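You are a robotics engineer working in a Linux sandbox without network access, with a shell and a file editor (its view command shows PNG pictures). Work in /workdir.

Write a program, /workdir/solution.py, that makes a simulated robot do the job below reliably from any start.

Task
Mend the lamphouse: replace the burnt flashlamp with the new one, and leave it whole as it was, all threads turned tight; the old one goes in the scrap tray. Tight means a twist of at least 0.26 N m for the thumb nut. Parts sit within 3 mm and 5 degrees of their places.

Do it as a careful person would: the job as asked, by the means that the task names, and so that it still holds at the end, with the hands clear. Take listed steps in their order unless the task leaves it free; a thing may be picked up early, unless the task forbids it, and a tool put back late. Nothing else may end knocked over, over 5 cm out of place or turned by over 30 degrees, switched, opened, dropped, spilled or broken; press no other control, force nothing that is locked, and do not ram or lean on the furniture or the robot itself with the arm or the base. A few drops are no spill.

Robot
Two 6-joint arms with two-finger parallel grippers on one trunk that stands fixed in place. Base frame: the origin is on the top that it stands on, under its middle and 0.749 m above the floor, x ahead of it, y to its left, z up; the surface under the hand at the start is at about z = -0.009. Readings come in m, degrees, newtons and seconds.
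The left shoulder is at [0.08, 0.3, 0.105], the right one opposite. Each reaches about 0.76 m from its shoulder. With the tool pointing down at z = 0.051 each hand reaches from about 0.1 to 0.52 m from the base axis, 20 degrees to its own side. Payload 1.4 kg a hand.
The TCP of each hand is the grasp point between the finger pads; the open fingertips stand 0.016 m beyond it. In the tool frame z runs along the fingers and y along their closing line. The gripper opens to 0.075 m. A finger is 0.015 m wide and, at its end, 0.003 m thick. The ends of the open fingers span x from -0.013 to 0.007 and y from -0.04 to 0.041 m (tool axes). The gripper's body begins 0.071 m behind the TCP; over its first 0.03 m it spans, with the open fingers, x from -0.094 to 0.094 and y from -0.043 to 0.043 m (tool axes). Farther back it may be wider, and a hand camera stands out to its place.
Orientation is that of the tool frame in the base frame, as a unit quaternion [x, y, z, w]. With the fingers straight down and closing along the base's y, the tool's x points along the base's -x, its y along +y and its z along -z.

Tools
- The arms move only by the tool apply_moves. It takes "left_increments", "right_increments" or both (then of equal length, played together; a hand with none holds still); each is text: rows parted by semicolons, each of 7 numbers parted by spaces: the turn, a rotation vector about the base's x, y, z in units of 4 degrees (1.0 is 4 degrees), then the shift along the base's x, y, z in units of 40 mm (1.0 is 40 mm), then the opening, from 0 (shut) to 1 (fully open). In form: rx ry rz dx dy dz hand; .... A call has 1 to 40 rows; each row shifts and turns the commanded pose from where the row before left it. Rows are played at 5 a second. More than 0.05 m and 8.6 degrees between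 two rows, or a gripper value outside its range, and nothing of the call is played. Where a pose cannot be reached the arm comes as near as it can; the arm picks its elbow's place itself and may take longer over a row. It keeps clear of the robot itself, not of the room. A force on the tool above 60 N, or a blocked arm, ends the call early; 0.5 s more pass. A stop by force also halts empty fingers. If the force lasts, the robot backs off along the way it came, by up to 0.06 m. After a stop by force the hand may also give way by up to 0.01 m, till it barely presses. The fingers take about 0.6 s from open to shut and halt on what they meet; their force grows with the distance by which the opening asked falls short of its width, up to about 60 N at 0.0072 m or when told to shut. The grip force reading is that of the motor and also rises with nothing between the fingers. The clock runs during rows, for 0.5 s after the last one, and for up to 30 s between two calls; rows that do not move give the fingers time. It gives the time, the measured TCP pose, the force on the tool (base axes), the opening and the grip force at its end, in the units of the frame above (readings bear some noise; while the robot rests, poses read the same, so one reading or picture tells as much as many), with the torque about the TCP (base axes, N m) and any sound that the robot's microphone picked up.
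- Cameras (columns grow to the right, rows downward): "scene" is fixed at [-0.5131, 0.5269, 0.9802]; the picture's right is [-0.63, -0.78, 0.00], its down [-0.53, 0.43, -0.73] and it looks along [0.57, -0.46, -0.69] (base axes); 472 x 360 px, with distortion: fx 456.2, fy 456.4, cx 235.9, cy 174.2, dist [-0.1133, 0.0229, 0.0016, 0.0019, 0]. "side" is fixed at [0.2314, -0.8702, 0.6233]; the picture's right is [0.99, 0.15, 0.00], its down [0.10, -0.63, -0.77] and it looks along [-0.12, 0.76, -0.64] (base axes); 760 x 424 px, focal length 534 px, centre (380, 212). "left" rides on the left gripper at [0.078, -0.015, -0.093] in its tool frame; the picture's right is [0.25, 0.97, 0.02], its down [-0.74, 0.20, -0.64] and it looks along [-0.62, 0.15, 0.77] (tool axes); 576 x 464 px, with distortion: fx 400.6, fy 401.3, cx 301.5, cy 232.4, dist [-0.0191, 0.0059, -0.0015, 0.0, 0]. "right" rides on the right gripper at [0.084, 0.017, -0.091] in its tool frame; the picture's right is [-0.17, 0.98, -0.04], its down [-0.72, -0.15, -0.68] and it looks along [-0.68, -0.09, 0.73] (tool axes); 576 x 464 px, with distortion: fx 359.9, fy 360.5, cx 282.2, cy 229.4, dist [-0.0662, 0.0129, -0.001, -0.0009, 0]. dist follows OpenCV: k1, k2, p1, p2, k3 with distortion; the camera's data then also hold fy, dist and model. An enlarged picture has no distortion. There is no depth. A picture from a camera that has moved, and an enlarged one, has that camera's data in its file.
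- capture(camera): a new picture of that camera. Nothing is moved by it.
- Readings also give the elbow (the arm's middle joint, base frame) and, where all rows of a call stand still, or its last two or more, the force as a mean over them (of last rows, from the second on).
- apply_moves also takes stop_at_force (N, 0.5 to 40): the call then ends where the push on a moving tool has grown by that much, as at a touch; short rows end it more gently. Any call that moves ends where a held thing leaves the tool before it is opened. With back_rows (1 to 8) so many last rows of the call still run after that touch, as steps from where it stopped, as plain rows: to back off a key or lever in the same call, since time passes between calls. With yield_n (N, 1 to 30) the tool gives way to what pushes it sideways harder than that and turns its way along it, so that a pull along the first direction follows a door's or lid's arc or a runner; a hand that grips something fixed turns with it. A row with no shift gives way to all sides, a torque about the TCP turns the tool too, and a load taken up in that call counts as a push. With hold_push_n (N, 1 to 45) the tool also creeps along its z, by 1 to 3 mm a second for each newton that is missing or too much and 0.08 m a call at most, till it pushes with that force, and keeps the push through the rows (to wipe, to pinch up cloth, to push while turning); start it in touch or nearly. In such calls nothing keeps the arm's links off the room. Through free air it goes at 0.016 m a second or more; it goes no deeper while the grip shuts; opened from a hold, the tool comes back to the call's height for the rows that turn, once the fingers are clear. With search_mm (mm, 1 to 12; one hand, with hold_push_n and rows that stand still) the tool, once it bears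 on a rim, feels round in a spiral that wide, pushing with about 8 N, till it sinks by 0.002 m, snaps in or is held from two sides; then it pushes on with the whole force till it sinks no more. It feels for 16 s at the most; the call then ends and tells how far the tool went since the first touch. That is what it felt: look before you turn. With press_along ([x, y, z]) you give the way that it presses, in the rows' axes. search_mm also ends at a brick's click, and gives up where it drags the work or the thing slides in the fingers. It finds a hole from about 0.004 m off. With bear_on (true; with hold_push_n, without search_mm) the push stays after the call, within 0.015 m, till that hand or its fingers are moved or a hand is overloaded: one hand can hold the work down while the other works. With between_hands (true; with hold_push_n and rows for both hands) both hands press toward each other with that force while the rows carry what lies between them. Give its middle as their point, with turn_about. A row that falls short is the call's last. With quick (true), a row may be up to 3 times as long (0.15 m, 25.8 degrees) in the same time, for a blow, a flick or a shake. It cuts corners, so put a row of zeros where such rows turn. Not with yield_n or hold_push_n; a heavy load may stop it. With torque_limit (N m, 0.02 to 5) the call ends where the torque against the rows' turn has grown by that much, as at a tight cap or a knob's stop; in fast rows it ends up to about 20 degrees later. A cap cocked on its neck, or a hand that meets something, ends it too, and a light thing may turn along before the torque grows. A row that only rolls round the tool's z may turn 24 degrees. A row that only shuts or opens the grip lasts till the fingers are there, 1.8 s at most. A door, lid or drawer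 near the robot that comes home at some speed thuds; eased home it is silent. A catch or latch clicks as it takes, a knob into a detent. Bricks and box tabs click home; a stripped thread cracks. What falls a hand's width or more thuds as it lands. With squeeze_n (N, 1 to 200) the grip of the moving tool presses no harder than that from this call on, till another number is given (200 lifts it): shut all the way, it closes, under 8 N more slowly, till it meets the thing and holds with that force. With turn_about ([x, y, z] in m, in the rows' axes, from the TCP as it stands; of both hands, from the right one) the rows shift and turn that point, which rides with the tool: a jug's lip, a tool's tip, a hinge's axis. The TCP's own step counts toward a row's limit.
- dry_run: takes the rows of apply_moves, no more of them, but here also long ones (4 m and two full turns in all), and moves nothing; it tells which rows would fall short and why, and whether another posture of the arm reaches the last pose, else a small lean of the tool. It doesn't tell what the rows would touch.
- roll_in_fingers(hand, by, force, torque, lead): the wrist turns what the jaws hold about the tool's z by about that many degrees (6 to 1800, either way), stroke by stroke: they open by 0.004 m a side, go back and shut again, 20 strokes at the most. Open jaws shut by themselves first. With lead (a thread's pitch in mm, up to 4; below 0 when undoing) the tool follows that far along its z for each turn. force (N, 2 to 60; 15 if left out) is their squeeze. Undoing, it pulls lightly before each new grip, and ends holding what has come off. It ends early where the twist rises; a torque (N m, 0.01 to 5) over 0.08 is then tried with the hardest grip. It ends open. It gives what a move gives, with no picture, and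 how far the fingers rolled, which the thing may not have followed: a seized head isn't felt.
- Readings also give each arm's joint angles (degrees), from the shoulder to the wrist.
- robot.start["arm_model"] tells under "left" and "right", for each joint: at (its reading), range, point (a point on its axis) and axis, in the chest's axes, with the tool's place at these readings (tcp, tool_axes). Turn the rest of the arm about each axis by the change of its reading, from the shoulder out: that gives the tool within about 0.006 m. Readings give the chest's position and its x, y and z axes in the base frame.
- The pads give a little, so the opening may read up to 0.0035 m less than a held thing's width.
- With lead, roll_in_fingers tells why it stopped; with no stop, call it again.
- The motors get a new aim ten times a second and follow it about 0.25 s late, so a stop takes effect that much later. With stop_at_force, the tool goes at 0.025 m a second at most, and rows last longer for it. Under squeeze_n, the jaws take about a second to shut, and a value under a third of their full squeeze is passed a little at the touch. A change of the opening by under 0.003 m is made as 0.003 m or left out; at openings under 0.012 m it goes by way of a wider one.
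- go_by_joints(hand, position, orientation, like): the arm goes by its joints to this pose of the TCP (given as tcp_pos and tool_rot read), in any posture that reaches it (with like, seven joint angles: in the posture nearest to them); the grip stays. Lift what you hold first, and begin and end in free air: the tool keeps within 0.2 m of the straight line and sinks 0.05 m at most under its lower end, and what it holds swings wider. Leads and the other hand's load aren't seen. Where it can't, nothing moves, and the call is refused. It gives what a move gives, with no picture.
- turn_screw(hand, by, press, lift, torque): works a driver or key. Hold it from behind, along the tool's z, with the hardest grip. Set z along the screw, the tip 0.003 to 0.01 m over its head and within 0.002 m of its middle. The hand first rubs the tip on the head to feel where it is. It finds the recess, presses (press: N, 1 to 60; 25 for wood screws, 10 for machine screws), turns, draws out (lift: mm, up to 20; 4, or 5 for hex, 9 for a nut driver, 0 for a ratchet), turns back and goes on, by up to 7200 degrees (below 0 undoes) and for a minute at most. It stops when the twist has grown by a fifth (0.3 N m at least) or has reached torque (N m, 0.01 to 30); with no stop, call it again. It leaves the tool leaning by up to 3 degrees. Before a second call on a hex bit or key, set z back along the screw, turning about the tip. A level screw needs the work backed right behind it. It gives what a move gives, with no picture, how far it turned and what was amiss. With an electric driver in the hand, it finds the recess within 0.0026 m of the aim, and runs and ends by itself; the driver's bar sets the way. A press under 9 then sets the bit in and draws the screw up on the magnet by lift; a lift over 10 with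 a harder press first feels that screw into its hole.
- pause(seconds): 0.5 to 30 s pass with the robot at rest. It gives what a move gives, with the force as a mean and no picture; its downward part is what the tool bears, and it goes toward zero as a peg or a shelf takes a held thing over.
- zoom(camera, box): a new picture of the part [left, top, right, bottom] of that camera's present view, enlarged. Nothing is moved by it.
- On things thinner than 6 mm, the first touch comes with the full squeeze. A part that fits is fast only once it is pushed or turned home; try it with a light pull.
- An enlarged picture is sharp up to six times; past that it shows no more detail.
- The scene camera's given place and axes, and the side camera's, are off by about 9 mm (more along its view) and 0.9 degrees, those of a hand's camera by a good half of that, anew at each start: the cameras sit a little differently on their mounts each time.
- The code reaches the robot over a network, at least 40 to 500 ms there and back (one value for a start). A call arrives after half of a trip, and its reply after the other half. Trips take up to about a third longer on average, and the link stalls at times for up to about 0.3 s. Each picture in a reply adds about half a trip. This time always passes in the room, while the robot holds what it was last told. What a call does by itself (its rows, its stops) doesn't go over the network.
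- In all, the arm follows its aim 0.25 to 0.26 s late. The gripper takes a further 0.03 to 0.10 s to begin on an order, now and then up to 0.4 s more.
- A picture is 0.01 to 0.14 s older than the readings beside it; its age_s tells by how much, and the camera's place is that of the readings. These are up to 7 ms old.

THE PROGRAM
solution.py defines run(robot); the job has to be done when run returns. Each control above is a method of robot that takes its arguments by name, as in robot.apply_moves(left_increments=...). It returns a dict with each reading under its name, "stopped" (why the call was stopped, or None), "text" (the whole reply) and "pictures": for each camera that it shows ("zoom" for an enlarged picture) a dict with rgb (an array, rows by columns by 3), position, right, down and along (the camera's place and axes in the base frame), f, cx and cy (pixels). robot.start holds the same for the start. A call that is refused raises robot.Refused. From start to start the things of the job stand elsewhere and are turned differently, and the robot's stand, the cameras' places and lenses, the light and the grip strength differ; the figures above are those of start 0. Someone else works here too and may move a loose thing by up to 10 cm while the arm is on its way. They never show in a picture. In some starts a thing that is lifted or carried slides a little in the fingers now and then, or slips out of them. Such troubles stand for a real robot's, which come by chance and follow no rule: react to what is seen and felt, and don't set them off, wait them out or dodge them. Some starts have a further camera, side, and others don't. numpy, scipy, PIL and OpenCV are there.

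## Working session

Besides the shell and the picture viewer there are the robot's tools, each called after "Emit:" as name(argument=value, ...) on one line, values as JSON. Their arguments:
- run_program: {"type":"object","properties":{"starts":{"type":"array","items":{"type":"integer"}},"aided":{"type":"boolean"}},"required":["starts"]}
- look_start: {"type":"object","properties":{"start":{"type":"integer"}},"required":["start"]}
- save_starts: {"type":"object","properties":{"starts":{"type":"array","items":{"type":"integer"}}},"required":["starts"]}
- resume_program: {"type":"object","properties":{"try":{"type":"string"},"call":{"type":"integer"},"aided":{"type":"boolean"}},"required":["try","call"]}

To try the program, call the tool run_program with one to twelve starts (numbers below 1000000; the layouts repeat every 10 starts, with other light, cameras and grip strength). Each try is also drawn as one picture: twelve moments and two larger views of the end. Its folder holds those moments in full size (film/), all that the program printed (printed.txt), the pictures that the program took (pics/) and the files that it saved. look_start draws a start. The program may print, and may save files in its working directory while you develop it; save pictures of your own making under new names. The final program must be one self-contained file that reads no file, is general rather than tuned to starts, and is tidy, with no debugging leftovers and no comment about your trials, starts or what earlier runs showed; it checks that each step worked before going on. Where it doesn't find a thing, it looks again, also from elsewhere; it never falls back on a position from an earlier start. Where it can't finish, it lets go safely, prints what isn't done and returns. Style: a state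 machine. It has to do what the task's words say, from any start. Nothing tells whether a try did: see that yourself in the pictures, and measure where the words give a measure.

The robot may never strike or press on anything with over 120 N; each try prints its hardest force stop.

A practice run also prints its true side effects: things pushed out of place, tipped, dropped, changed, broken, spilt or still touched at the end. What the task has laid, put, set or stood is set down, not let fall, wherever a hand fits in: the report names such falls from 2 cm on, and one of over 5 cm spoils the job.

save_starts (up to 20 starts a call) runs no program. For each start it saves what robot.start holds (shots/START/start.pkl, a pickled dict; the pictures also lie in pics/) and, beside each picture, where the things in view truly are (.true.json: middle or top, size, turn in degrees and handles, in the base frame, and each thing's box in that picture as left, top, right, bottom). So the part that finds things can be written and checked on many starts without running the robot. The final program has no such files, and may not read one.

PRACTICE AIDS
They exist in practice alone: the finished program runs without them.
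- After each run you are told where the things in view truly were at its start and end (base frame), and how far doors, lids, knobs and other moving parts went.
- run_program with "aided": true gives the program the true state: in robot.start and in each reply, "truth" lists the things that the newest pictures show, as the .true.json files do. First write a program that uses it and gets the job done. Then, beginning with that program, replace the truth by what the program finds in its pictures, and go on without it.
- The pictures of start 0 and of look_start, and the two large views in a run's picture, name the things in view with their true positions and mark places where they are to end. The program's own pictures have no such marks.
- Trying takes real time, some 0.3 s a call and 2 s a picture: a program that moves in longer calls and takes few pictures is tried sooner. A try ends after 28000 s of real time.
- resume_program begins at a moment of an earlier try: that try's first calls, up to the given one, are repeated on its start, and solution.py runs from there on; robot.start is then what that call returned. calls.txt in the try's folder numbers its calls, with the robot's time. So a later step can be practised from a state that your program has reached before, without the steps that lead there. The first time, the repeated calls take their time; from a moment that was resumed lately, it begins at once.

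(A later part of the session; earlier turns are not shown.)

Emit:
run_program(starts=[95,96,97,98,99,100,101,102,103,104,105,92], aided=true)

```text
start 95: the program ran to its end; ended at 1883 s after 1167 calls; force stops 0; side effects: none; picture: runs/032_start95/film.png
truly, at the start (base frame, m): lamphouse body middle [0.186, 0.088, 0.034], turned -91.0 degrees; new flashlamp middle [0.187, 0.361, 0.015], turned 99.0 degrees; reflector hood middle [0.186, 0.089, 0.041], turned -91.0 degrees; clamp plate middle [0.186, 0.089, 0.063], turned -91.0 degrees; thumb nut middle [0.188, 0.169, 0.069], turned -91.0 degrees; thumb nut middle [0.185, 0.008, 0.07], turned 151.0 degrees; scrap top [0.206, -0.189, 0.0], turned -92.0 degrees; lamp cradle middle [0.187, 0.361, 0.005], turned -81.0 degrees; scrap tray middle [0.206, -0.189, 0.01], turned -92.0 degrees; leaflet middle [0.378, 0.084, 0.128], turned -92.0 degrees; leaflet middle [0.579, 0.13, 0.128], turned 88.0 degrees; yellow coax plug middle [0.144, -0.561, 0.003], turned -92.0 degrees; white flat box left front ear middle [0.72, -0.065, -0.003], turned to -0.0 degrees (shut 90.0, open 0.0); white tray middle [0.765, -0.458, 0.011], turned 88.0 degrees; yellow coax plug middle [0.142, -0.613, 0.003], turned -92.0 degrees
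truly, at the end (base frame, m): lamphouse body middle [0.187, 0.09, 0.034], turned -96.0 degrees; new flashlamp middle [0.187, 0.09, 0.041], turned -96.0 degrees; reflector hood middle [0.188, 0.091, 0.041], turned -96.0 degrees; clamp plate middle [0.187, 0.09, 0.063], turned -96.0 degrees; thumb nut middle [0.196, 0.17, 0.069], turned 55.0 degrees; thumb nut middle [0.178, 0.01, 0.069], turned 101.0 degrees; burnt flashlamp middle [0.205, -0.191, 0.006], turned -93.0 degrees; scrap top [0.206, -0.189, 0.0], turned -92.0 degrees; yellow coax plug middle [0.144, -0.561, 0.003], turned -92.0 degrees; lamp cradle middle [0.185, 0.36, 0.005], turned -81.0 degrees; yellow coax plug middle [0.142, -0.613, 0.003], turned -92.0 degrees; yellow coax lead middle [0.04, -0.583, -0.002]; scrap tray middle [0.206, -0.189, 0.01], turned -92.0 degrees; leaflet middle [0.378, 0.084, 0.128], turned -92.0 degrees
truly, parts that move: white flat box left front ear turns from 90 (shut) to 0 (open) degrees: -0 at the start, -0 to -0 on the way, -0 at the end
While trying to fit the reflector hood: the aim has moved.
While trying to tighten the second thumb nut: the lamphouse doesn't stay put as the second thumb nut is turned.
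The lamphouse is mended. The thumb nuts took 0.69 and 0.44 N m.
sim 1882.7 calls 1167 real 2632 cpu 113

start 96: the program ran to its end; ended at 1299 s after 1076 calls; force stops 0; side effects: none; picture: runs/032_start96/film.png
truly, at the start (base frame, m): lamphouse body middle [0.231, 0.127, 0.038], turned -105.0 degrees; new flashlamp middle [0.25, 0.413, 0.016], turned 79.0 degrees; reflector hood middle [0.231, 0.127, 0.046], turned -105.0 degrees; clamp plate middle [0.231, 0.127, 0.071], turned -105.0 degrees; thumb nut middle [0.254, 0.215, 0.078], turned -105.0 degrees; thumb nut middle [0.208, 0.039, 0.079], turned -126.0 degrees; scrap top [0.189, -0.157, -0.001], turned -94.0 degrees; lamp cradle middle [0.251, 0.412, 0.006], turned -101.0 degrees; leaflet middle [0.395, 0.089, 0.127], turned -101.0 degrees; scrap tray middle [0.189, -0.157, 0.009], turned -94.0 degrees; leaflet middle [0.6, 0.105, 0.127], turned 79.0 degrees; grating case middle [0.783, -0.252, 0.008], turned 172.0 degrees; yellow coax plug middle [0.067, -0.513, 0.002], turned -101.0 degrees; white tray middle [0.742, -0.517, 0.011], turned 112.0 degrees; white flat box inner wall middle [0.799, -0.185, -0.004], turned to 0.0 degrees (shut 90.0, open 0.0); white flat box wall top middle [0.805, -0.157, -0.004], turned to -0.0 degrees (shut 90.0, open 0.0)
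truly, at the end (base frame, m): lamphouse body middle [0.231, 0.127, 0.038], turned -105.0 degrees; new flashlamp middle [0.231, 0.127, 0.046], turned -105.0 degrees; reflector hood middle [0.231, 0.128, 0.046], turned -104.0 degrees; clamp plate middle [0.232, 0.126, 0.071], turned -105.0 degrees; thumb nut middle [0.254, 0.215, 0.078], turned -103.0 degrees; thumb nut middle [0.208, 0.039, 0.078], turned -13.0 degrees; burnt flashlamp middle [0.19, -0.157, 0.005], turned -94.0 degrees; scrap top [0.189, -0.157, -0.001], turned -94.0 degrees; yellow coax plug middle [0.067, -0.513, 0.002], turned -101.0 degrees; lamp cradle middle [0.249, 0.413, 0.006], turned -102.0 degrees; yellow coax plug middle [0.057, -0.564, 0.002], turned -101.0 degrees; yellow coax lead middle [-0.04, -0.519, -0.003]; scrap tray middle [0.189, -0.157, 0.009], turned -94.0 degrees
truly, parts that move: white flat box inner wall turns from 90 (shut) to 0 (open) degrees: 0 at the start, 0 to 0 on the way, 0 at the end; white flat box wall top turns from 90 (shut) to 0 (open) degrees: -0 at the start, -0 to -0 on the way, -0 at the end; white flat box left front ear turns from 90 (shut) to 0 (open) degrees: -0 at the start, -0 to -0 on the way, -0 at the end; white flat box left side turns from 90 (shut) to 0 (open) degrees: -0 at the start, -0 to -0 on the way, -0 at the end
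While trying to screw on the second thumb nut: the aim has moved.
The lamphouse is mended. The thumb nuts took 0.51 and 0.76 N m.
sim 1298.9 calls 1076 real 1887 cpu 127

start 97: the program ran to its end; ended at 1712 s after 1268 calls; force stops 0; side effects: none; picture: runs/032_start97/film.png
truly, at the start (base frame, m): lamphouse body middle [0.135, 0.062, 0.032], turned -102.0 degrees; new flashlamp middle [0.196, 0.397, 0.011], turned 110.0 degrees; reflector hood middle [0.135, 0.062, 0.04], turned -102.0 degrees; clamp plate middle [0.135, 0.062, 0.064], turned -102.0 degrees; thumb nut middle [0.154, 0.147, 0.071], turned -102.0 degrees; thumb nut middle [0.116, -0.024, 0.072], turned 102.0 degrees; scrap top [0.207, -0.234, -0.005], turned -93.0 degrees; lamp cradle middle [0.196, 0.396, 0.001], turned -70.0 degrees; scrap tray middle [0.207, -0.234, 0.005], turned -93.0 degrees; leaflet middle [0.373, 0.061, 0.123], turned -91.0 degrees; leaflet middle [0.573, 0.112, 0.123], turned 89.0 degrees; yellow coax plug middle [0.155, -0.59, -0.002], turned -91.0 degrees; white tray middle [0.773, -0.471, 0.007], turned 89.0 degrees; grating case middle [0.814, -0.25, 0.005], turned 125.0 degrees; yellow coax plug middle [0.154, -0.642, -0.002], turned -91.0 degrees
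truly, at the end (base frame, m): lamphouse body middle [0.135, 0.061, 0.032], turned -102.0 degrees; new flashlamp middle [0.135, 0.061, 0.04], turned -102.0 degrees; reflector hood middle [0.136, 0.062, 0.04], turned -102.0 degrees; clamp plate middle [0.136, 0.06, 0.063], turned -102.0 degrees; thumb nut middle [0.154, 0.147, 0.071], turned -143.0 degrees; thumb nut middle [0.117, -0.024, 0.071], turned 174.0 degrees; burnt flashlamp middle [0.201, -0.233, 0.001], turned -93.0 degrees; scrap top [0.205, -0.235, -0.005], turned -93.0 degrees; lamp cradle middle [0.194, 0.396, 0.001], turned -70.0 degrees; yellow coax plug middle [0.155, -0.59, -0.002], turned -91.0 degrees; yellow coax plug middle [0.154, -0.642, -0.002], turned -91.0 degrees; yellow coax lead middle [0.051, -0.614, -0.007]; scrap tray middle [0.205, -0.235, 0.005], turned -93.0 degrees
truly, parts that move: white flat box left front ear turns from 90 (shut) to 0 (open) degrees: -0 at the start, -0 to -0 on the way, -0 at the end
While trying to screw on the second thumb nut: the right hand can't reach.
While trying to draw the second thumb nut snug: the lamphouse doesn't stay put as the second thumb nut is turned.
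The lamphouse is mended. The thumb nuts took 0.72 and 0.98 N m.
sim 1711.4 calls 1268 real 2451 cpu 113

start 98: the program ran to its end; ended at 1497 s after 1050 calls; force stops 0; side effects: none; picture: runs/032_start98/film.png
truly, at the start (base frame, m): lamphouse body middle [0.207, 0.04, 0.037], turned -103.0 degrees; new flashlamp middle [0.285, 0.358, 0.017], turned 132.0 degrees; reflector hood middle [0.207, 0.04, 0.044], turned -103.0 degrees; clamp plate middle [0.207, 0.04, 0.067], turned -103.0 degrees; thumb nut middle [0.226, 0.122, 0.076], turned 125.0 degrees; thumb nut middle [0.187, -0.042, 0.075], turned 174.0 degrees; scrap top [0.198, -0.227, 0.001], turned -91.0 degrees; lamp cradle middle [0.285, 0.358, 0.007], turned -48.0 degrees; scrap tray middle [0.198, -0.227, 0.011], turned -91.0 degrees; leaflet middle [0.381, 0.045, 0.13], turned -96.0 degrees; leaflet middle [0.584, 0.08, 0.13], turned 84.0 degrees; white flat box left front ear middle [0.713, -0.124, -0.002], turned to -0.0 degrees (shut 90.0, open 0.0); grating case middle [0.807, -0.316, 0.01], turned 129.0 degrees; yellow coax plug middle [0.109, -0.585, 0.004], turned -96.0 degrees; white flat box inner wall middle [0.809, -0.191, -0.002], turned to 0.0 degrees (shut 90.0, open 0.0); white flat box left side middle [0.724, -0.017, -0.002], turned to -0.0 degrees (shut 90.0, open 0.0)
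truly, at the end (base frame, m): lamphouse body middle [0.204, 0.041, 0.037], turned -104.0 degrees; new flashlamp middle [0.205, 0.041, 0.044], turned 76.0 degrees; reflector hood middle [0.204, 0.041, 0.044], turned -105.0 degrees; clamp plate middle [0.205, 0.041, 0.067], turned -104.0 degrees; thumb nut middle [0.225, 0.123, 0.074], turned 45.0 degrees; thumb nut middle [0.184, -0.04, 0.074], turned -14.0 degrees; burnt flashlamp middle [0.195, -0.226, 0.007], turned -91.0 degrees; yellow coax plug middle [0.109, -0.585, 0.004], turned -96.0 degrees; lamp cradle middle [0.285, 0.358, 0.007], turned -48.0 degrees; yellow coax plug middle [0.104, -0.636, 0.004], turned -96.0 degrees; yellow coax lead middle [0.003, -0.6, 0.0]; scrap tray middle [0.196, -0.227, 0.011], turned -91.0 degrees
truly, parts that move: white flat box left front ear turns from 90 (shut) to 0 (open) degrees: -0 at the start, -0 to -0 on the way, -0 at the end; white flat box inner wall turns from 90 (shut) to 0 (open) degrees: 0 at the start, 0 to 0 on the way, 0 at the end; white flat box left side turns from 90 (shut) to 0 (open) degrees: -0 at the start, -0 to -0 on the way, -0 at the end
The lamphouse is mended. The thumb nuts took 0.64 and 0.50 N m.
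sim 1497.2 calls 1050 real 2000 cpu 99

start 99: the program ran to its end; ended at 1449 s after 1050 calls; force stops 0; side effects: none; picture: runs/032_start99/film.png
truly, at the start (base frame, m): lamphouse body middle [0.236, 0.177, 0.037], turned -107.0 degrees; new flashlamp middle [0.23, 0.421, 0.015], turned 56.0 degrees; reflector hood middle [0.236, 0.177, 0.045], turned -107.0 degrees; clamp plate middle [0.236, 0.177, 0.07], turned -107.0 degrees; thumb nut middle [0.262, 0.264, 0.078], turned 35.0 degrees; thumb nut middle [0.209, 0.09, 0.078], turned 35.0 degrees; scrap top [0.168, -0.105, -0.002], turned -105.0 degrees; lamp cradle middle [0.23, 0.421, 0.005], turned -124.0 degrees; leaflet middle [0.395, 0.125, 0.127], turned -105.0 degrees; scrap tray middle [0.168, -0.105, 0.007], turned -105.0 degrees; white tray middle [0.627, -0.511, 0.008], turned 103.0 degrees; leaflet middle [0.601, 0.127, 0.127], turned 75.0 degrees; grating case middle [0.732, -0.283, 0.008], turned 138.0 degrees; white flat box left front ear middle [0.696, -0.094, -0.005], turned to -0.0 degrees (shut 90.0, open 0.0); yellow coax plug middle [0.027, -0.455, 0.001], turned -105.0 degrees; white flat box inner wall middle [0.78, -0.175, -0.005], turned to 0.0 degrees (shut 90.0, open 0.0)
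truly, at the end (base frame, m): lamphouse body middle [0.235, 0.177, 0.037], turned -107.0 degrees; new flashlamp middle [0.236, 0.177, 0.045], turned 73.0 degrees; reflector hood middle [0.236, 0.176, 0.045], turned -107.0 degrees; clamp plate middle [0.236, 0.176, 0.07], turned -107.0 degrees; thumb nut middle [0.262, 0.264, 0.077], turned 61.0 degrees; thumb nut middle [0.209, 0.09, 0.077], turned -145.0 degrees; burnt flashlamp middle [0.171, -0.105, 0.004], turned -95.0 degrees; scrap top [0.168, -0.105, -0.002], turned -105.0 degrees; lamp cradle middle [0.23, 0.421, 0.005], turned -124.0 degrees; yellow coax plug middle [0.027, -0.455, 0.001], turned -105.0 degrees; yellow coax plug middle [0.014, -0.505, 0.001], turned -105.0 degrees; yellow coax lead middle [-0.08, -0.453, -0.003]; scrap tray middle [0.168, -0.105, 0.007], turned -105.0 degrees; leaflet middle [0.395, 0.125, 0.127], turned -105.0 degrees
truly, parts that move: white flat box left front ear turns from 90 (shut) to 0 (open) degrees: -0 at the start, -0 to -0 on the way, -0 at the end; white flat box inner wall turns from 90 (shut) to 0 (open) degrees: 0 at the start, 0 to 0 on the way, 0 at the end; white flat box wall top turns from 90 (shut) to 0 (open) degrees: -0 at the start, -0 to -0 on the way, -0 at the end
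The lamphouse is mended. The thumb nuts took 0.73 and 0.57 N m.
sim 1448.8 calls 1050 real 1918 cpu 69

start 100: the program ran to its end; ended at 1362 s after 947 calls; force stops 0; side effects: none; picture: runs/032_start100/film.png
truly, at the start (base frame, m): lamphouse body middle [0.197, -0.145, 0.033], turned -71.0 degrees; new flashlamp middle [0.114, 0.125, 0.012], turned 58.0 degrees; reflector hood middle [0.197, -0.145, 0.04], turned -71.0 degrees; clamp plate middle [0.197, -0.145, 0.064], turned -71.0 degrees; thumb nut middle [0.169, -0.062, 0.073], turned 103.0 degrees; thumb nut middle [0.226, -0.227, 0.072], turned -31.0 degrees; scrap top [0.269, -0.371, -0.005], turned -78.0 degrees; scrap tray middle [0.269, -0.371, 0.005], turned -78.0 degrees; leaflet middle [0.379, -0.069, 0.124], turned -81.0 degrees; leaflet middle [0.567, 0.015, 0.124], turned 99.0 degrees; lamp cradle middle [0.114, 0.125, 0.001], turned -122.0 degrees; white flat box left lid wing middle [0.705, 0.168, -0.007], turned to 0.0 degrees (shut 90.0, open 0.0); cage parts tray middle [0.528, 0.611, 0.008], turned -81.0 degrees; white flat box lid flap middle [0.782, 0.275, -0.007], turned to 0.0 degrees (shut 90.0, open 0.0); white flat box lid middle [0.796, 0.179, -0.007], turned to 0.0 degrees (shut 90.0, open 0.0)
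truly, at the end (base frame, m): lamphouse body middle [0.197, -0.145, 0.033], turned -71.0 degrees; new flashlamp middle [0.197, -0.144, 0.04], turned 109.0 degrees; reflector hood middle [0.197, -0.144, 0.04], turned -71.0 degrees; clamp plate middle [0.197, -0.144, 0.064], turned -71.0 degrees; thumb nut middle [0.169, -0.062, 0.071], turned -69.0 degrees; thumb nut middle [0.225, -0.227, 0.071], turned 139.0 degrees; burnt flashlamp middle [0.269, -0.369, 0.001], turned 101.0 degrees; scrap tray middle [0.268, -0.371, 0.005], turned -78.0 degrees; yellow coax plug middle [0.273, -0.747, -0.002], turned -81.0 degrees; yellow coax lead middle [0.174, -0.788, -0.006]; lamp cradle middle [0.116, 0.124, 0.001], turned -121.0 degrees; yellow coax plug middle [0.281, -0.798, -0.002], turned -81.0 degrees
truly, parts that move: white flat box left lid wing turns from 90 (shut) to 0 (open) degrees: 0 at the start, 0 to 0 on the way, 0 at the end; white flat box lid flap turns from 90 (shut) to 0 (open) degrees: 0 at the start, 0 to 0 on the way, 0 at the end; white flat box lid turns from 90 (shut) to 0 (open) degrees: 0 at the start, 0 to 0 on the way, 0 at the end
The lamphouse is mended. The thumb nuts took 0.75 and 0.61 N m.
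sim 1361.3 calls 947 real 1895 cpu 68

start 101: the program ran to its end; ended at 2073 s after 1435 calls; force stops 0; side effects: none; picture: runs/032_start101/film.png
truly, at the start (base frame, m): lamphouse body middle [0.182, 0.236, 0.028], turned -112.0 degrees; new flashlamp middle [0.244, 0.429, 0.009], turned 28.0 degrees; reflector hood middle [0.182, 0.236, 0.035], turned -112.0 degrees; clamp plate middle [0.182, 0.236, 0.057], turned -112.0 degrees; thumb nut middle [0.211, 0.309, 0.063], turned -112.0 degrees; thumb nut middle [0.152, 0.163, 0.064], turned 12.0 degrees; scrap top [0.163, -0.085, -0.006], turned -101.0 degrees; leaflet middle [0.378, 0.164, 0.123], turned -102.0 degrees; lamp cradle middle [0.244, 0.428, 0.0], turned -152.0 degrees; leaflet middle [0.584, 0.177, 0.123], turned 78.0 degrees; white tray middle [0.669, -0.435, 0.004], turned 78.0 degrees; scrap tray middle [0.163, -0.085, 0.004], turned -101.0 degrees; grating case middle [0.742, -0.183, 0.004], turned 161.0 degrees; yellow coax plug middle [0.04, -0.433, -0.002], turned -102.0 degrees; white flat box left front ear middle [0.69, -0.039, -0.008], turned to -0.0 degrees (shut 90.0, open 0.0); yellow coax plug middle [0.029, -0.483, -0.002], turned -102.0 degrees
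truly, at the end (base frame, m): lamphouse body middle [0.184, 0.234, 0.028], turned -112.0 degrees; new flashlamp middle [0.184, 0.234, 0.035], turned 68.0 degrees; reflector hood middle [0.184, 0.234, 0.035], turned -112.0 degrees; clamp plate middle [0.184, 0.234, 0.056], turned -112.0 degrees; thumb nut middle [0.213, 0.308, 0.063], turned 55.0 degrees; thumb nut middle [0.155, 0.161, 0.063], turned 39.0 degrees; burnt flashlamp middle [0.165, -0.084, 0.0], turned -91.0 degrees; scrap top [0.163, -0.083, -0.006], turned -101.0 degrees; lamp cradle middle [0.244, 0.428, 0.0], turned -152.0 degrees; yellow coax plug middle [0.04, -0.433, -0.002], turned -102.0 degrees; yellow coax plug middle [0.029, -0.483, -0.002], turned -102.0 degrees; yellow coax lead middle [-0.067, -0.437, -0.007]; leaflet middle [0.378, 0.164, 0.123], turned -102.0 degrees; scrap tray middle [0.163, -0.083, 0.004], turned -101.0 degrees
truly, parts that move: white flat box left front ear turns from 90 (shut) to 0 (open) degrees: -0 at the start, -0 to -0 on the way, -0 at the end; white flat box left lid wing turns from 90 (shut) to 0 (open) degrees: 0 at the start, 0 to 0 on the way, 0 at the end
While trying to tighten the first thumb nut: the lamphouse doesn't stay put as the first thumb nut is turned.
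While trying to tighten the first thumb nut: the left hand was stopped: out of reach.
While trying to tighten the first thumb nut: the left hand was stopped: out of reach.
While trying to tighten the second thumb nut: the lamphouse doesn't stay put as the second thumb nut is turned.
The lamphouse is mended. The thumb nuts took 0.61 and 0.62 N m.
sim 2073.2 calls 1435 real 2877 cpu 115

start 102: the program ran to its end; ended at 565 s after 441 calls; force stops 0; side effects: none; picture: runs/032_start102/film.png
truly, at the start (base frame, m): lamphouse body middle [0.153, 0.0, 0.036], turned -82.0 degrees; new flashlamp middle [0.186, 0.252, 0.015], turned 129.0 degrees; reflector hood middle [0.153, 0.0, 0.044], turned -82.0 degrees; clamp plate middle [0.153, 0.0, 0.068], turned -82.0 degrees; thumb nut middle [0.14, 0.089, 0.078], turned -164.0 degrees; thumb nut middle [0.166, -0.088, 0.077], turned 45.0 degrees; scrap top [0.239, -0.321, -0.002], turned -78.0 degrees; lamp cradle middle [0.187, 0.252, 0.004], turned -51.0 degrees; scrap tray middle [0.239, -0.321, 0.007], turned -78.0 degrees; leaflet middle [0.353, -0.034, 0.127], turned -81.0 degrees; leaflet middle [0.541, 0.052, 0.127], turned 99.0 degrees; yellow coax plug middle [0.252, -0.712, 0.001], turned -81.0 degrees; cage parts tray middle [0.443, 0.607, 0.012], turned -112.0 degrees; yellow coax plug middle [0.26, -0.763, 0.001], turned -81.0 degrees; white flat box left lid wing middle [0.677, 0.206, -0.005], turned to 0.0 degrees (shut 90.0, open 0.0); yellow coax lead middle [0.154, -0.754, -0.003]
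truly, at the end (base frame, m): lamphouse body middle [0.153, 0.0, 0.036], turned -82.0 degrees; new flashlamp middle [0.186, 0.252, 0.015], turned 129.0 degrees; reflector hood middle [0.286, 0.281, 0.009], turned -54.0 degrees; clamp plate middle [0.403, -0.341, 0.003], turned 151.0 degrees; thumb nut middle [0.357, -0.407, 0.002], turned -32.0 degrees; thumb nut middle [0.22, -0.172, 0.002], turned 5.0 degrees; burnt flashlamp middle [0.238, -0.322, 0.004], turned -78.0 degrees; scrap top [0.24, -0.321, -0.002], turned -78.0 degrees; scrap tray middle [0.24, -0.321, 0.007], turned -78.0 degrees; lamp cradle middle [0.187, 0.252, 0.004], turned -51.0 degrees; yellow coax plug middle [0.252, -0.712, 0.001], turned -81.0 degrees; yellow coax lead middle [0.154, -0.754, -0.003]; cage parts tray middle [0.443, 0.607, 0.012], turned -112.0 degrees; yellow coax plug middle [0.26, -0.763, 0.001], turned -81.0 degrees; cage plate middle [0.089, 0.856, 0.0], turned -77.0 degrees
truly, parts that move: white flat box left lid wing turns from 90 (shut) to 0 (open) degrees: 0 at the start, 0 to 0 on the way, 0 at the end
While trying to fit the new flashlamp: the left hand was stopped: out of reach.
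While trying to fit the new flashlamp: the left hand would meet the robot itself.
While trying to fit the new flashlamp: the left hand would meet the robot itself.
While trying to fit the new flashlamp: the left hand would meet the robot itself.
While trying to fit the new flashlamp: the left hand would meet the robot itself.
Not done: fit the new flashlamp; fit the reflector hood; fit the clamp plate; screw on the first thumb nut; screw on the second thumb nut; draw the second thumb nut snug; tighten the first thumb nut; tighten the second thumb nut; try both thumb nuts again; look the work over.
sim 565.1 calls 441 real 791 cpu 45

start 103: the program ran to its end; ended at 1507 s after 1159 calls; force stops 0; side effects: none; picture: runs/032_start103/film.png
truly, at the start (base frame, m): lamphouse body middle [0.16, 0.123, 0.04], turned -100.0 degrees; new flashlamp middle [0.212, 0.374, 0.018], turned 72.0 degrees; reflector hood middle [0.16, 0.123, 0.048], turned -100.0 degrees; clamp plate middle [0.16, 0.123, 0.073], turned -100.0 degrees; thumb nut middle [0.175, 0.213, 0.082], turned 171.0 degrees; thumb nut middle [0.145, 0.033, 0.08], turned -100.0 degrees; scrap top [0.18, -0.135, 0.0], turned -96.0 degrees; lamp cradle middle [0.213, 0.374, 0.007], turned -108.0 degrees; leaflet middle [0.389, 0.102, 0.129], turned -101.0 degrees; scrap tray middle [0.18, -0.135, 0.01], turned -96.0 degrees; leaflet middle [0.595, 0.117, 0.129], turned 79.0 degrees; white flat box left front ear middle [0.703, -0.098, -0.002], turned to -0.0 degrees (shut 90.0, open 0.0); white tray middle [0.67, -0.544, 0.011], turned 52.0 degrees; grating case middle [0.774, -0.256, 0.011], turned -160.0 degrees; yellow coax plug middle [0.057, -0.498, 0.003], turned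 -101.0 degrees; white flat box inner wall middle [0.792, -0.174, -0.002], turned to 0.0 degrees (shut 90.0, open 0.0)
truly, at the end (base frame, m): lamphouse body middle [0.154, 0.126, 0.04], turned -106.0 degrees; new flashlamp middle [0.154, 0.125, 0.048], turned -106.0 degrees; reflector hood middle [0.155, 0.126, 0.048], turned -106.0 degrees; clamp plate middle [0.154, 0.126, 0.073], turned -107.0 degrees; thumb nut middle [0.18, 0.214, 0.08], turned 92.0 degrees; thumb nut middle [0.128, 0.038, 0.08], turned 47.0 degrees; burnt flashlamp middle [0.181, -0.132, 0.007], turned -97.0 degrees; scrap top [0.18, -0.135, 0.0], turned -97.0 degrees; yellow coax plug middle [0.057, -0.498, 0.003], turned -101.0 degrees; lamp cradle middle [0.211, 0.375, 0.007], turned -108.0 degrees; yellow coax plug middle [0.047, -0.549, 0.003], turned -101.0 degrees; yellow coax lead middle [-0.05, -0.503, -0.001]; scrap tray middle [0.18, -0.135, 0.01], turned -97.0 degrees; leaflet middle [0.389, 0.102, 0.129], turned -101.0 degrees
truly, parts that move: white flat box left front ear turns from 90 (shut) to 0 (open) degrees: -0 at the start, -0 to -0 on the way, -0 at the end; white flat box inner wall turns from 90 (shut) to 0 (open) degrees: 0 at the start, 0 to 0 on the way, 0 at the end
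While trying to screw on the first thumb nut: the aim has moved.
While trying to tighten the second thumb nut: the lamphouse doesn't stay put as the second thumb nut is turned.
The lamphouse is mended. The thumb nuts took 0.62 and 0.59 N m.
sim 1506.7 calls 1159 real 2228 cpu 119

start 104: the program ran to its end; ended at 1274 s after 1051 calls; force stops 0; side effects: none; picture: runs/032_start104/film.png
truly, at the start (base frame, m): 
truly, at the end (base frame, m): lamphouse body middle [0.213, 0.114, 0.035], turned -102.0 degrees; reflector hood middle [0.214, 0.114, 0.042], turned -101.0 degrees; clamp plate middle [0.214, 0.114, 0.064], turned -102.0 degrees; thumb nut middle [0.23, 0.193, 0.07], turned 59.0 degrees; thumb nut middle [0.197, 0.034, 0.07], turned -110.0 degrees; burnt flashlamp middle [0.192, -0.206, 0.006], turned -94.0 degrees; scrap top [0.19, -0.205, 0.0], turned -94.0 degrees; yellow coax plug middle [0.076, -0.575, 0.003], turned -100.0 degrees; lamp cradle middle [0.275, 0.338, 0.006], turned -103.0 degrees; yellow coax plug middle [0.067, -0.626, 0.003], turned -100.0 degrees; yellow coax lead middle [-0.03, -0.583, -0.001]; scrap tray middle [0.19, -0.205, 0.009], turned -94.0 degrees
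truly, parts that move: white flat box left front ear turns from 90 (shut) to 0 (open) degrees: -0 at the start, -0 to -0 on the way, -0 at the end
While trying to try both thumb nuts again: the lamphouse doesn't stay put as the first thumb nut is turned.
The lamphouse is mended. The thumb nuts took 0.46 and 0.65 N m.
sim 1274.0 calls 1051 real 1804 cpu 104

start 105: the program ran to its end; ended at 1636 s after 1029 calls; force stops 0; side effects: none; picture: runs/032_start105/film.png
truly, at the start (base frame, m): lamphouse body middle [0.186, 0.088, 0.034], turned -91.0 degrees; new flashlamp middle [0.187, 0.361, 0.015], turned 99.0 degrees; reflector hood middle [0.186, 0.088, 0.041], turned -91.0 degrees; clamp plate middle [0.186, 0.089, 0.063], turned -91.0 degrees; thumb nut middle [0.188, 0.169, 0.069], turned -91.0 degrees; thumb nut middle [0.185, 0.008, 0.07], turned 151.0 degrees; scrap top [0.206, -0.189, 0.0], turned -92.0 degrees; lamp cradle middle [0.187, 0.361, 0.005], turned -81.0 degrees; scrap tray middle [0.206, -0.189, 0.01], turned -92.0 degrees; leaflet middle [0.378, 0.084, 0.128], turned -92.0 degrees; leaflet middle [0.579, 0.13, 0.128], turned 88.0 degrees; yellow coax plug middle [0.144, -0.561, 0.003], turned -92.0 degrees; white flat box left front ear middle [0.72, -0.065, -0.003], turned to -0.0 degrees (shut 90.0, open 0.0); white tray middle [0.765, -0.458, 0.011], turned 88.0 degrees
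truly, at the end (base frame, m): lamphouse body middle [0.186, 0.089, 0.034], turned -91.0 degrees; new flashlamp middle [0.186, 0.088, 0.041], turned -91.0 degrees; reflector hood middle [0.186, 0.089, 0.041], turned -91.0 degrees; clamp plate middle [0.185, 0.089, 0.063], turned -91.0 degrees; thumb nut middle [0.187, 0.169, 0.07], turned 3.0 degrees; thumb nut middle [0.185, 0.008, 0.07], turned 145.0 degrees; burnt flashlamp middle [0.206, -0.191, 0.005], turned -92.0 degrees; scrap top [0.206, -0.189, 0.0], turned -92.0 degrees; yellow coax plug middle [0.144, -0.561, 0.003], turned -92.0 degrees; lamp cradle middle [0.185, 0.361, 0.005], turned -81.0 degrees; yellow coax plug middle [0.142, -0.613, 0.003], turned -92.0 degrees; yellow coax lead middle [0.04, -0.583, -0.002]; scrap tray middle [0.206, -0.189, 0.01], turned -92.0 degrees; leaflet middle [0.378, 0.084, 0.128], turned -92.0 degrees
truly, parts that move: white flat box left front ear turns from 90 (shut) to 0 (open) degrees: -0 at the start, -0 to -0 on the way, -0 at the end; white flat box lid flap turns from 90 (shut) to 0 (open) degrees: 0 at the start, 0 to 0 on the way, 0 at the end
The lamphouse is mended. The thumb nuts took 0.48 and 0.67 N m.
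sim 1635.4 calls 1029 real 2143 cpu 88

start 92: the program ran to its end; ended at 698 s after 453 calls; force stops 0; side effects: none; picture: runs/032_start92/film.png
truly, at the start (base frame, m): lamphouse body middle [0.153, 0.0, 0.036], turned -82.0 degrees; new flashlamp middle [0.186, 0.252, 0.015], turned 129.0 degrees; reflector hood middle [0.153, 0.0, 0.044], turned -82.0 degrees; clamp plate middle [0.153, 0.0, 0.068], turned -82.0 degrees; thumb nut middle [0.14, 0.089, 0.078], turned -164.0 degrees; thumb nut middle [0.166, -0.088, 0.077], turned 45.0 degrees; scrap top [0.239, -0.321, -0.002], turned -78.0 degrees; lamp cradle middle [0.187, 0.252, 0.004], turned -51.0 degrees; scrap tray middle [0.239, -0.321, 0.007], turned -78.0 degrees; leaflet middle [0.353, -0.034, 0.127], turned -81.0 degrees; leaflet middle [0.541, 0.052, 0.127], turned 99.0 degrees; cage parts tray middle [0.443, 0.607, 0.012], turned -112.0 degrees; white flat box left lid wing middle [0.677, 0.206, -0.005], turned to 0.0 degrees (shut 90.0, open 0.0); yellow coax lead middle [0.154, -0.754, -0.003]
truly, at the end (base frame, m): lamphouse body middle [0.147, -0.002, 0.036], turned -80.0 degrees; new flashlamp middle [0.186, 0.252, 0.015], turned 129.0 degrees; reflector hood middle [0.192, -0.189, 0.009], turned -132.0 degrees; clamp plate middle [0.398, -0.34, 0.003], turned -128.0 degrees; thumb nut middle [0.437, -0.392, 0.002], turned 10.0 degrees; thumb nut middle [0.336, -0.318, 0.002], turned 30.0 degrees; burnt flashlamp middle [0.238, -0.322, 0.004], turned -77.0 degrees; scrap top [0.237, -0.322, -0.002], turned -78.0 degrees; scrap tray middle [0.237, -0.322, 0.007], turned -78.0 degrees; lamp cradle middle [0.187, 0.252, 0.004], turned -51.0 degrees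; yellow coax plug middle [0.252, -0.712, 0.001], turned -81.0 degrees; yellow coax lead middle [0.154, -0.754, -0.003]; yellow coax plug middle [0.26, -0.763, 0.001], turned -81.0 degrees; cage parts tray middle [0.443, 0.607, 0.012], turned -112.0 degrees; cage plate middle [0.089, 0.856, 0.0], turned -77.0 degrees; cage plate middle [0.183, 0.871, 0.0], turned -87.0 degrees
truly, parts that move: white flat box left lid wing turns from 90 (shut) to 0 (open) degrees: 0 at the start, 0 to 0 on the way, 0 at the end; white flat box left front ear turns from 90 (shut) to 0 (open) degrees: -0 at the start, -0 to -0 on the way, -0 at the end
While trying to find the things: the table has no room for the clamp plate.
While trying to fit the new flashlamp: the left hand was stopped: out of reach.
While trying to fit the new flashlamp: the left hand was stopped: out of reach.
While trying to get ready again: the left hand was stopped: out of reach.
While trying to fit the new flashlamp: the left hand would meet the robot itself.
While trying to fit the new flashlamp: the left hand would meet the robot itself.
Not done: fit the new flashlamp; fit the reflector hood; fit the clamp plate; screw on the first thumb nut; screw on the second thumb nut; draw the second thumb nut snug; tighten the first thumb nut; tighten the second thumb nut; try both thumb nuts again; look the work over.
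sim 697.7 calls 453 real 862 cpu 39
```

```bash
cd /workdir; ls; ls runs | tail -15; wc -l src/*
```

```text
builds
cases
data
dev
pics
runs
shots
solution.py
src
src_v1
src_v2
src_v3
src_v4
start0
view
031_start91
031_start92
031_start94
032_start100
032_start101
032_start102
032_start103
032_start104
032_start105
032_start92
032_start95
032_start96
032_start97
032_start98
032_start99
   124 src/10_geometry.py
   137 src/20_solids.py
   157 src/25_shapes.py
   174 src/30_vision.py
   219 src/40_belief.py
   258 src/50_arm.py
    91 src/55_view.py
   195 src/60_room.py
   236 src/70_eyes.py
   430 src/80_hands.py
   209 src/85_spanner.py
   193 src/90_job.py
  2423 total
```

```bash
cd /workdir; grep -n '!' runs/032_start92/dbg.txt | head -20; cat runs/032_start92/printed.txt | tail -30
```

```text
448:[418 653s]     ! apply_moves {'left hand out of reach, approached as far as the arm can': "row 1 (row 1: the arm would meet the robot's body; short by 0.004 m and 0.0 degrees)"}
453:[420 654s]  ! dry_run {'left hand would fall short': "row 2, 3, 4, 5, 6, 7 (row 2: the arm would meet the robot's body; short by 0.005 m and 0.0 degrees; no clear posture reaches the last pose from here; it does with the tool turned by [-10.0, 8.0, -8.
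466:[430 673s]    ! apply_moves {'left hand out of reach, approached as far as the arm can': "row 2 (row 2: the arm would meet the robot's body; short by 0.008 m and 0.0 degrees)"}
471:[433 676s]  ! apply_moves {'left hand out of reach, approached as far as the arm can': "row 1 (row 1: the arm would meet the robot's body; short by 0.004 m and 0.0 degrees)"}
484:[439 682s]      ! dry_run {'left hand would fall short': "row 3 (row 3: the arm would meet the robot's body; short by 0.007 m and 0.0 degrees; no clear posture reaches the last pose from here; it does with the tool turned by [-10.0, 9.0, -7.0] degrees abou
485:[440 682s]      ! dry_run {'left hand would fall short': "row 3 (row 3: the arm would meet the robot's body; short by 0.007 m and 0.0 degrees; no clear posture reaches the last pose from here; it does with the tool turned by [-10.0, 9.0, -7.0] degrees abou
486:[441 682s]      ! dry_run {'left hand would fall short': "row 3 (row 3: the arm would meet the robot's body; short by 0.007 m and 0.0 degrees; no clear posture reaches the last pose from here; it does with the tool turned by [-10.0, 9.0, -7.0] degrees abou
499:[446 688s]      ! dry_run {'left hand would fall short': "row 4 (row 4: the arm would meet the robot's body; short by 0.005 m and 0.0 degrees; no clear posture reaches the last pose from here; it does with the tool turned by [-10.0, 9.0, -7.0] degrees abou
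500:[447 688s]      ! dry_run {'left hand would fall short': "row 4 (row 4: the arm would meet the robot's body; short by 0.005 m and 0.0 degrees; no clear posture reaches the last pose from here; it does with the tool turned by [-10.0, 9.0, -7.0] degrees abou
501:[448 688s]      ! dry_run {'left hand would fall short': "row 4 (row 4: the arm would meet the robot's body; short by 0.005 m and 0.0 degrees; no clear posture reaches the last pose from here; it does with the tool turned by [-10.0, 9.0, -7.0] degrees abou
While trying to find the things: the table has no room for the clamp plate.
While trying to fit the new flashlamp: the left hand was stopped: out of reach.
While trying to fit the new flashlamp: the left hand was stopped: out of reach.
While trying to get ready again: the left hand was stopped: out of reach.
While trying to fit the new flashlamp: the left hand would meet the robot itself.
While trying to fit the new flashlamp: the left hand would meet the robot itself.
Not done: fit the new flashlamp; fit the reflector hood; fit the clamp plate; screw on the first thumb nut; screw on the second thumb nut; draw the second thumb nut snug; tighten the first thumb nut; tighten the second thumb nut; try both thumb nuts again; look the work over.
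sim 697.7 calls 453 real 862 cpu 39
```

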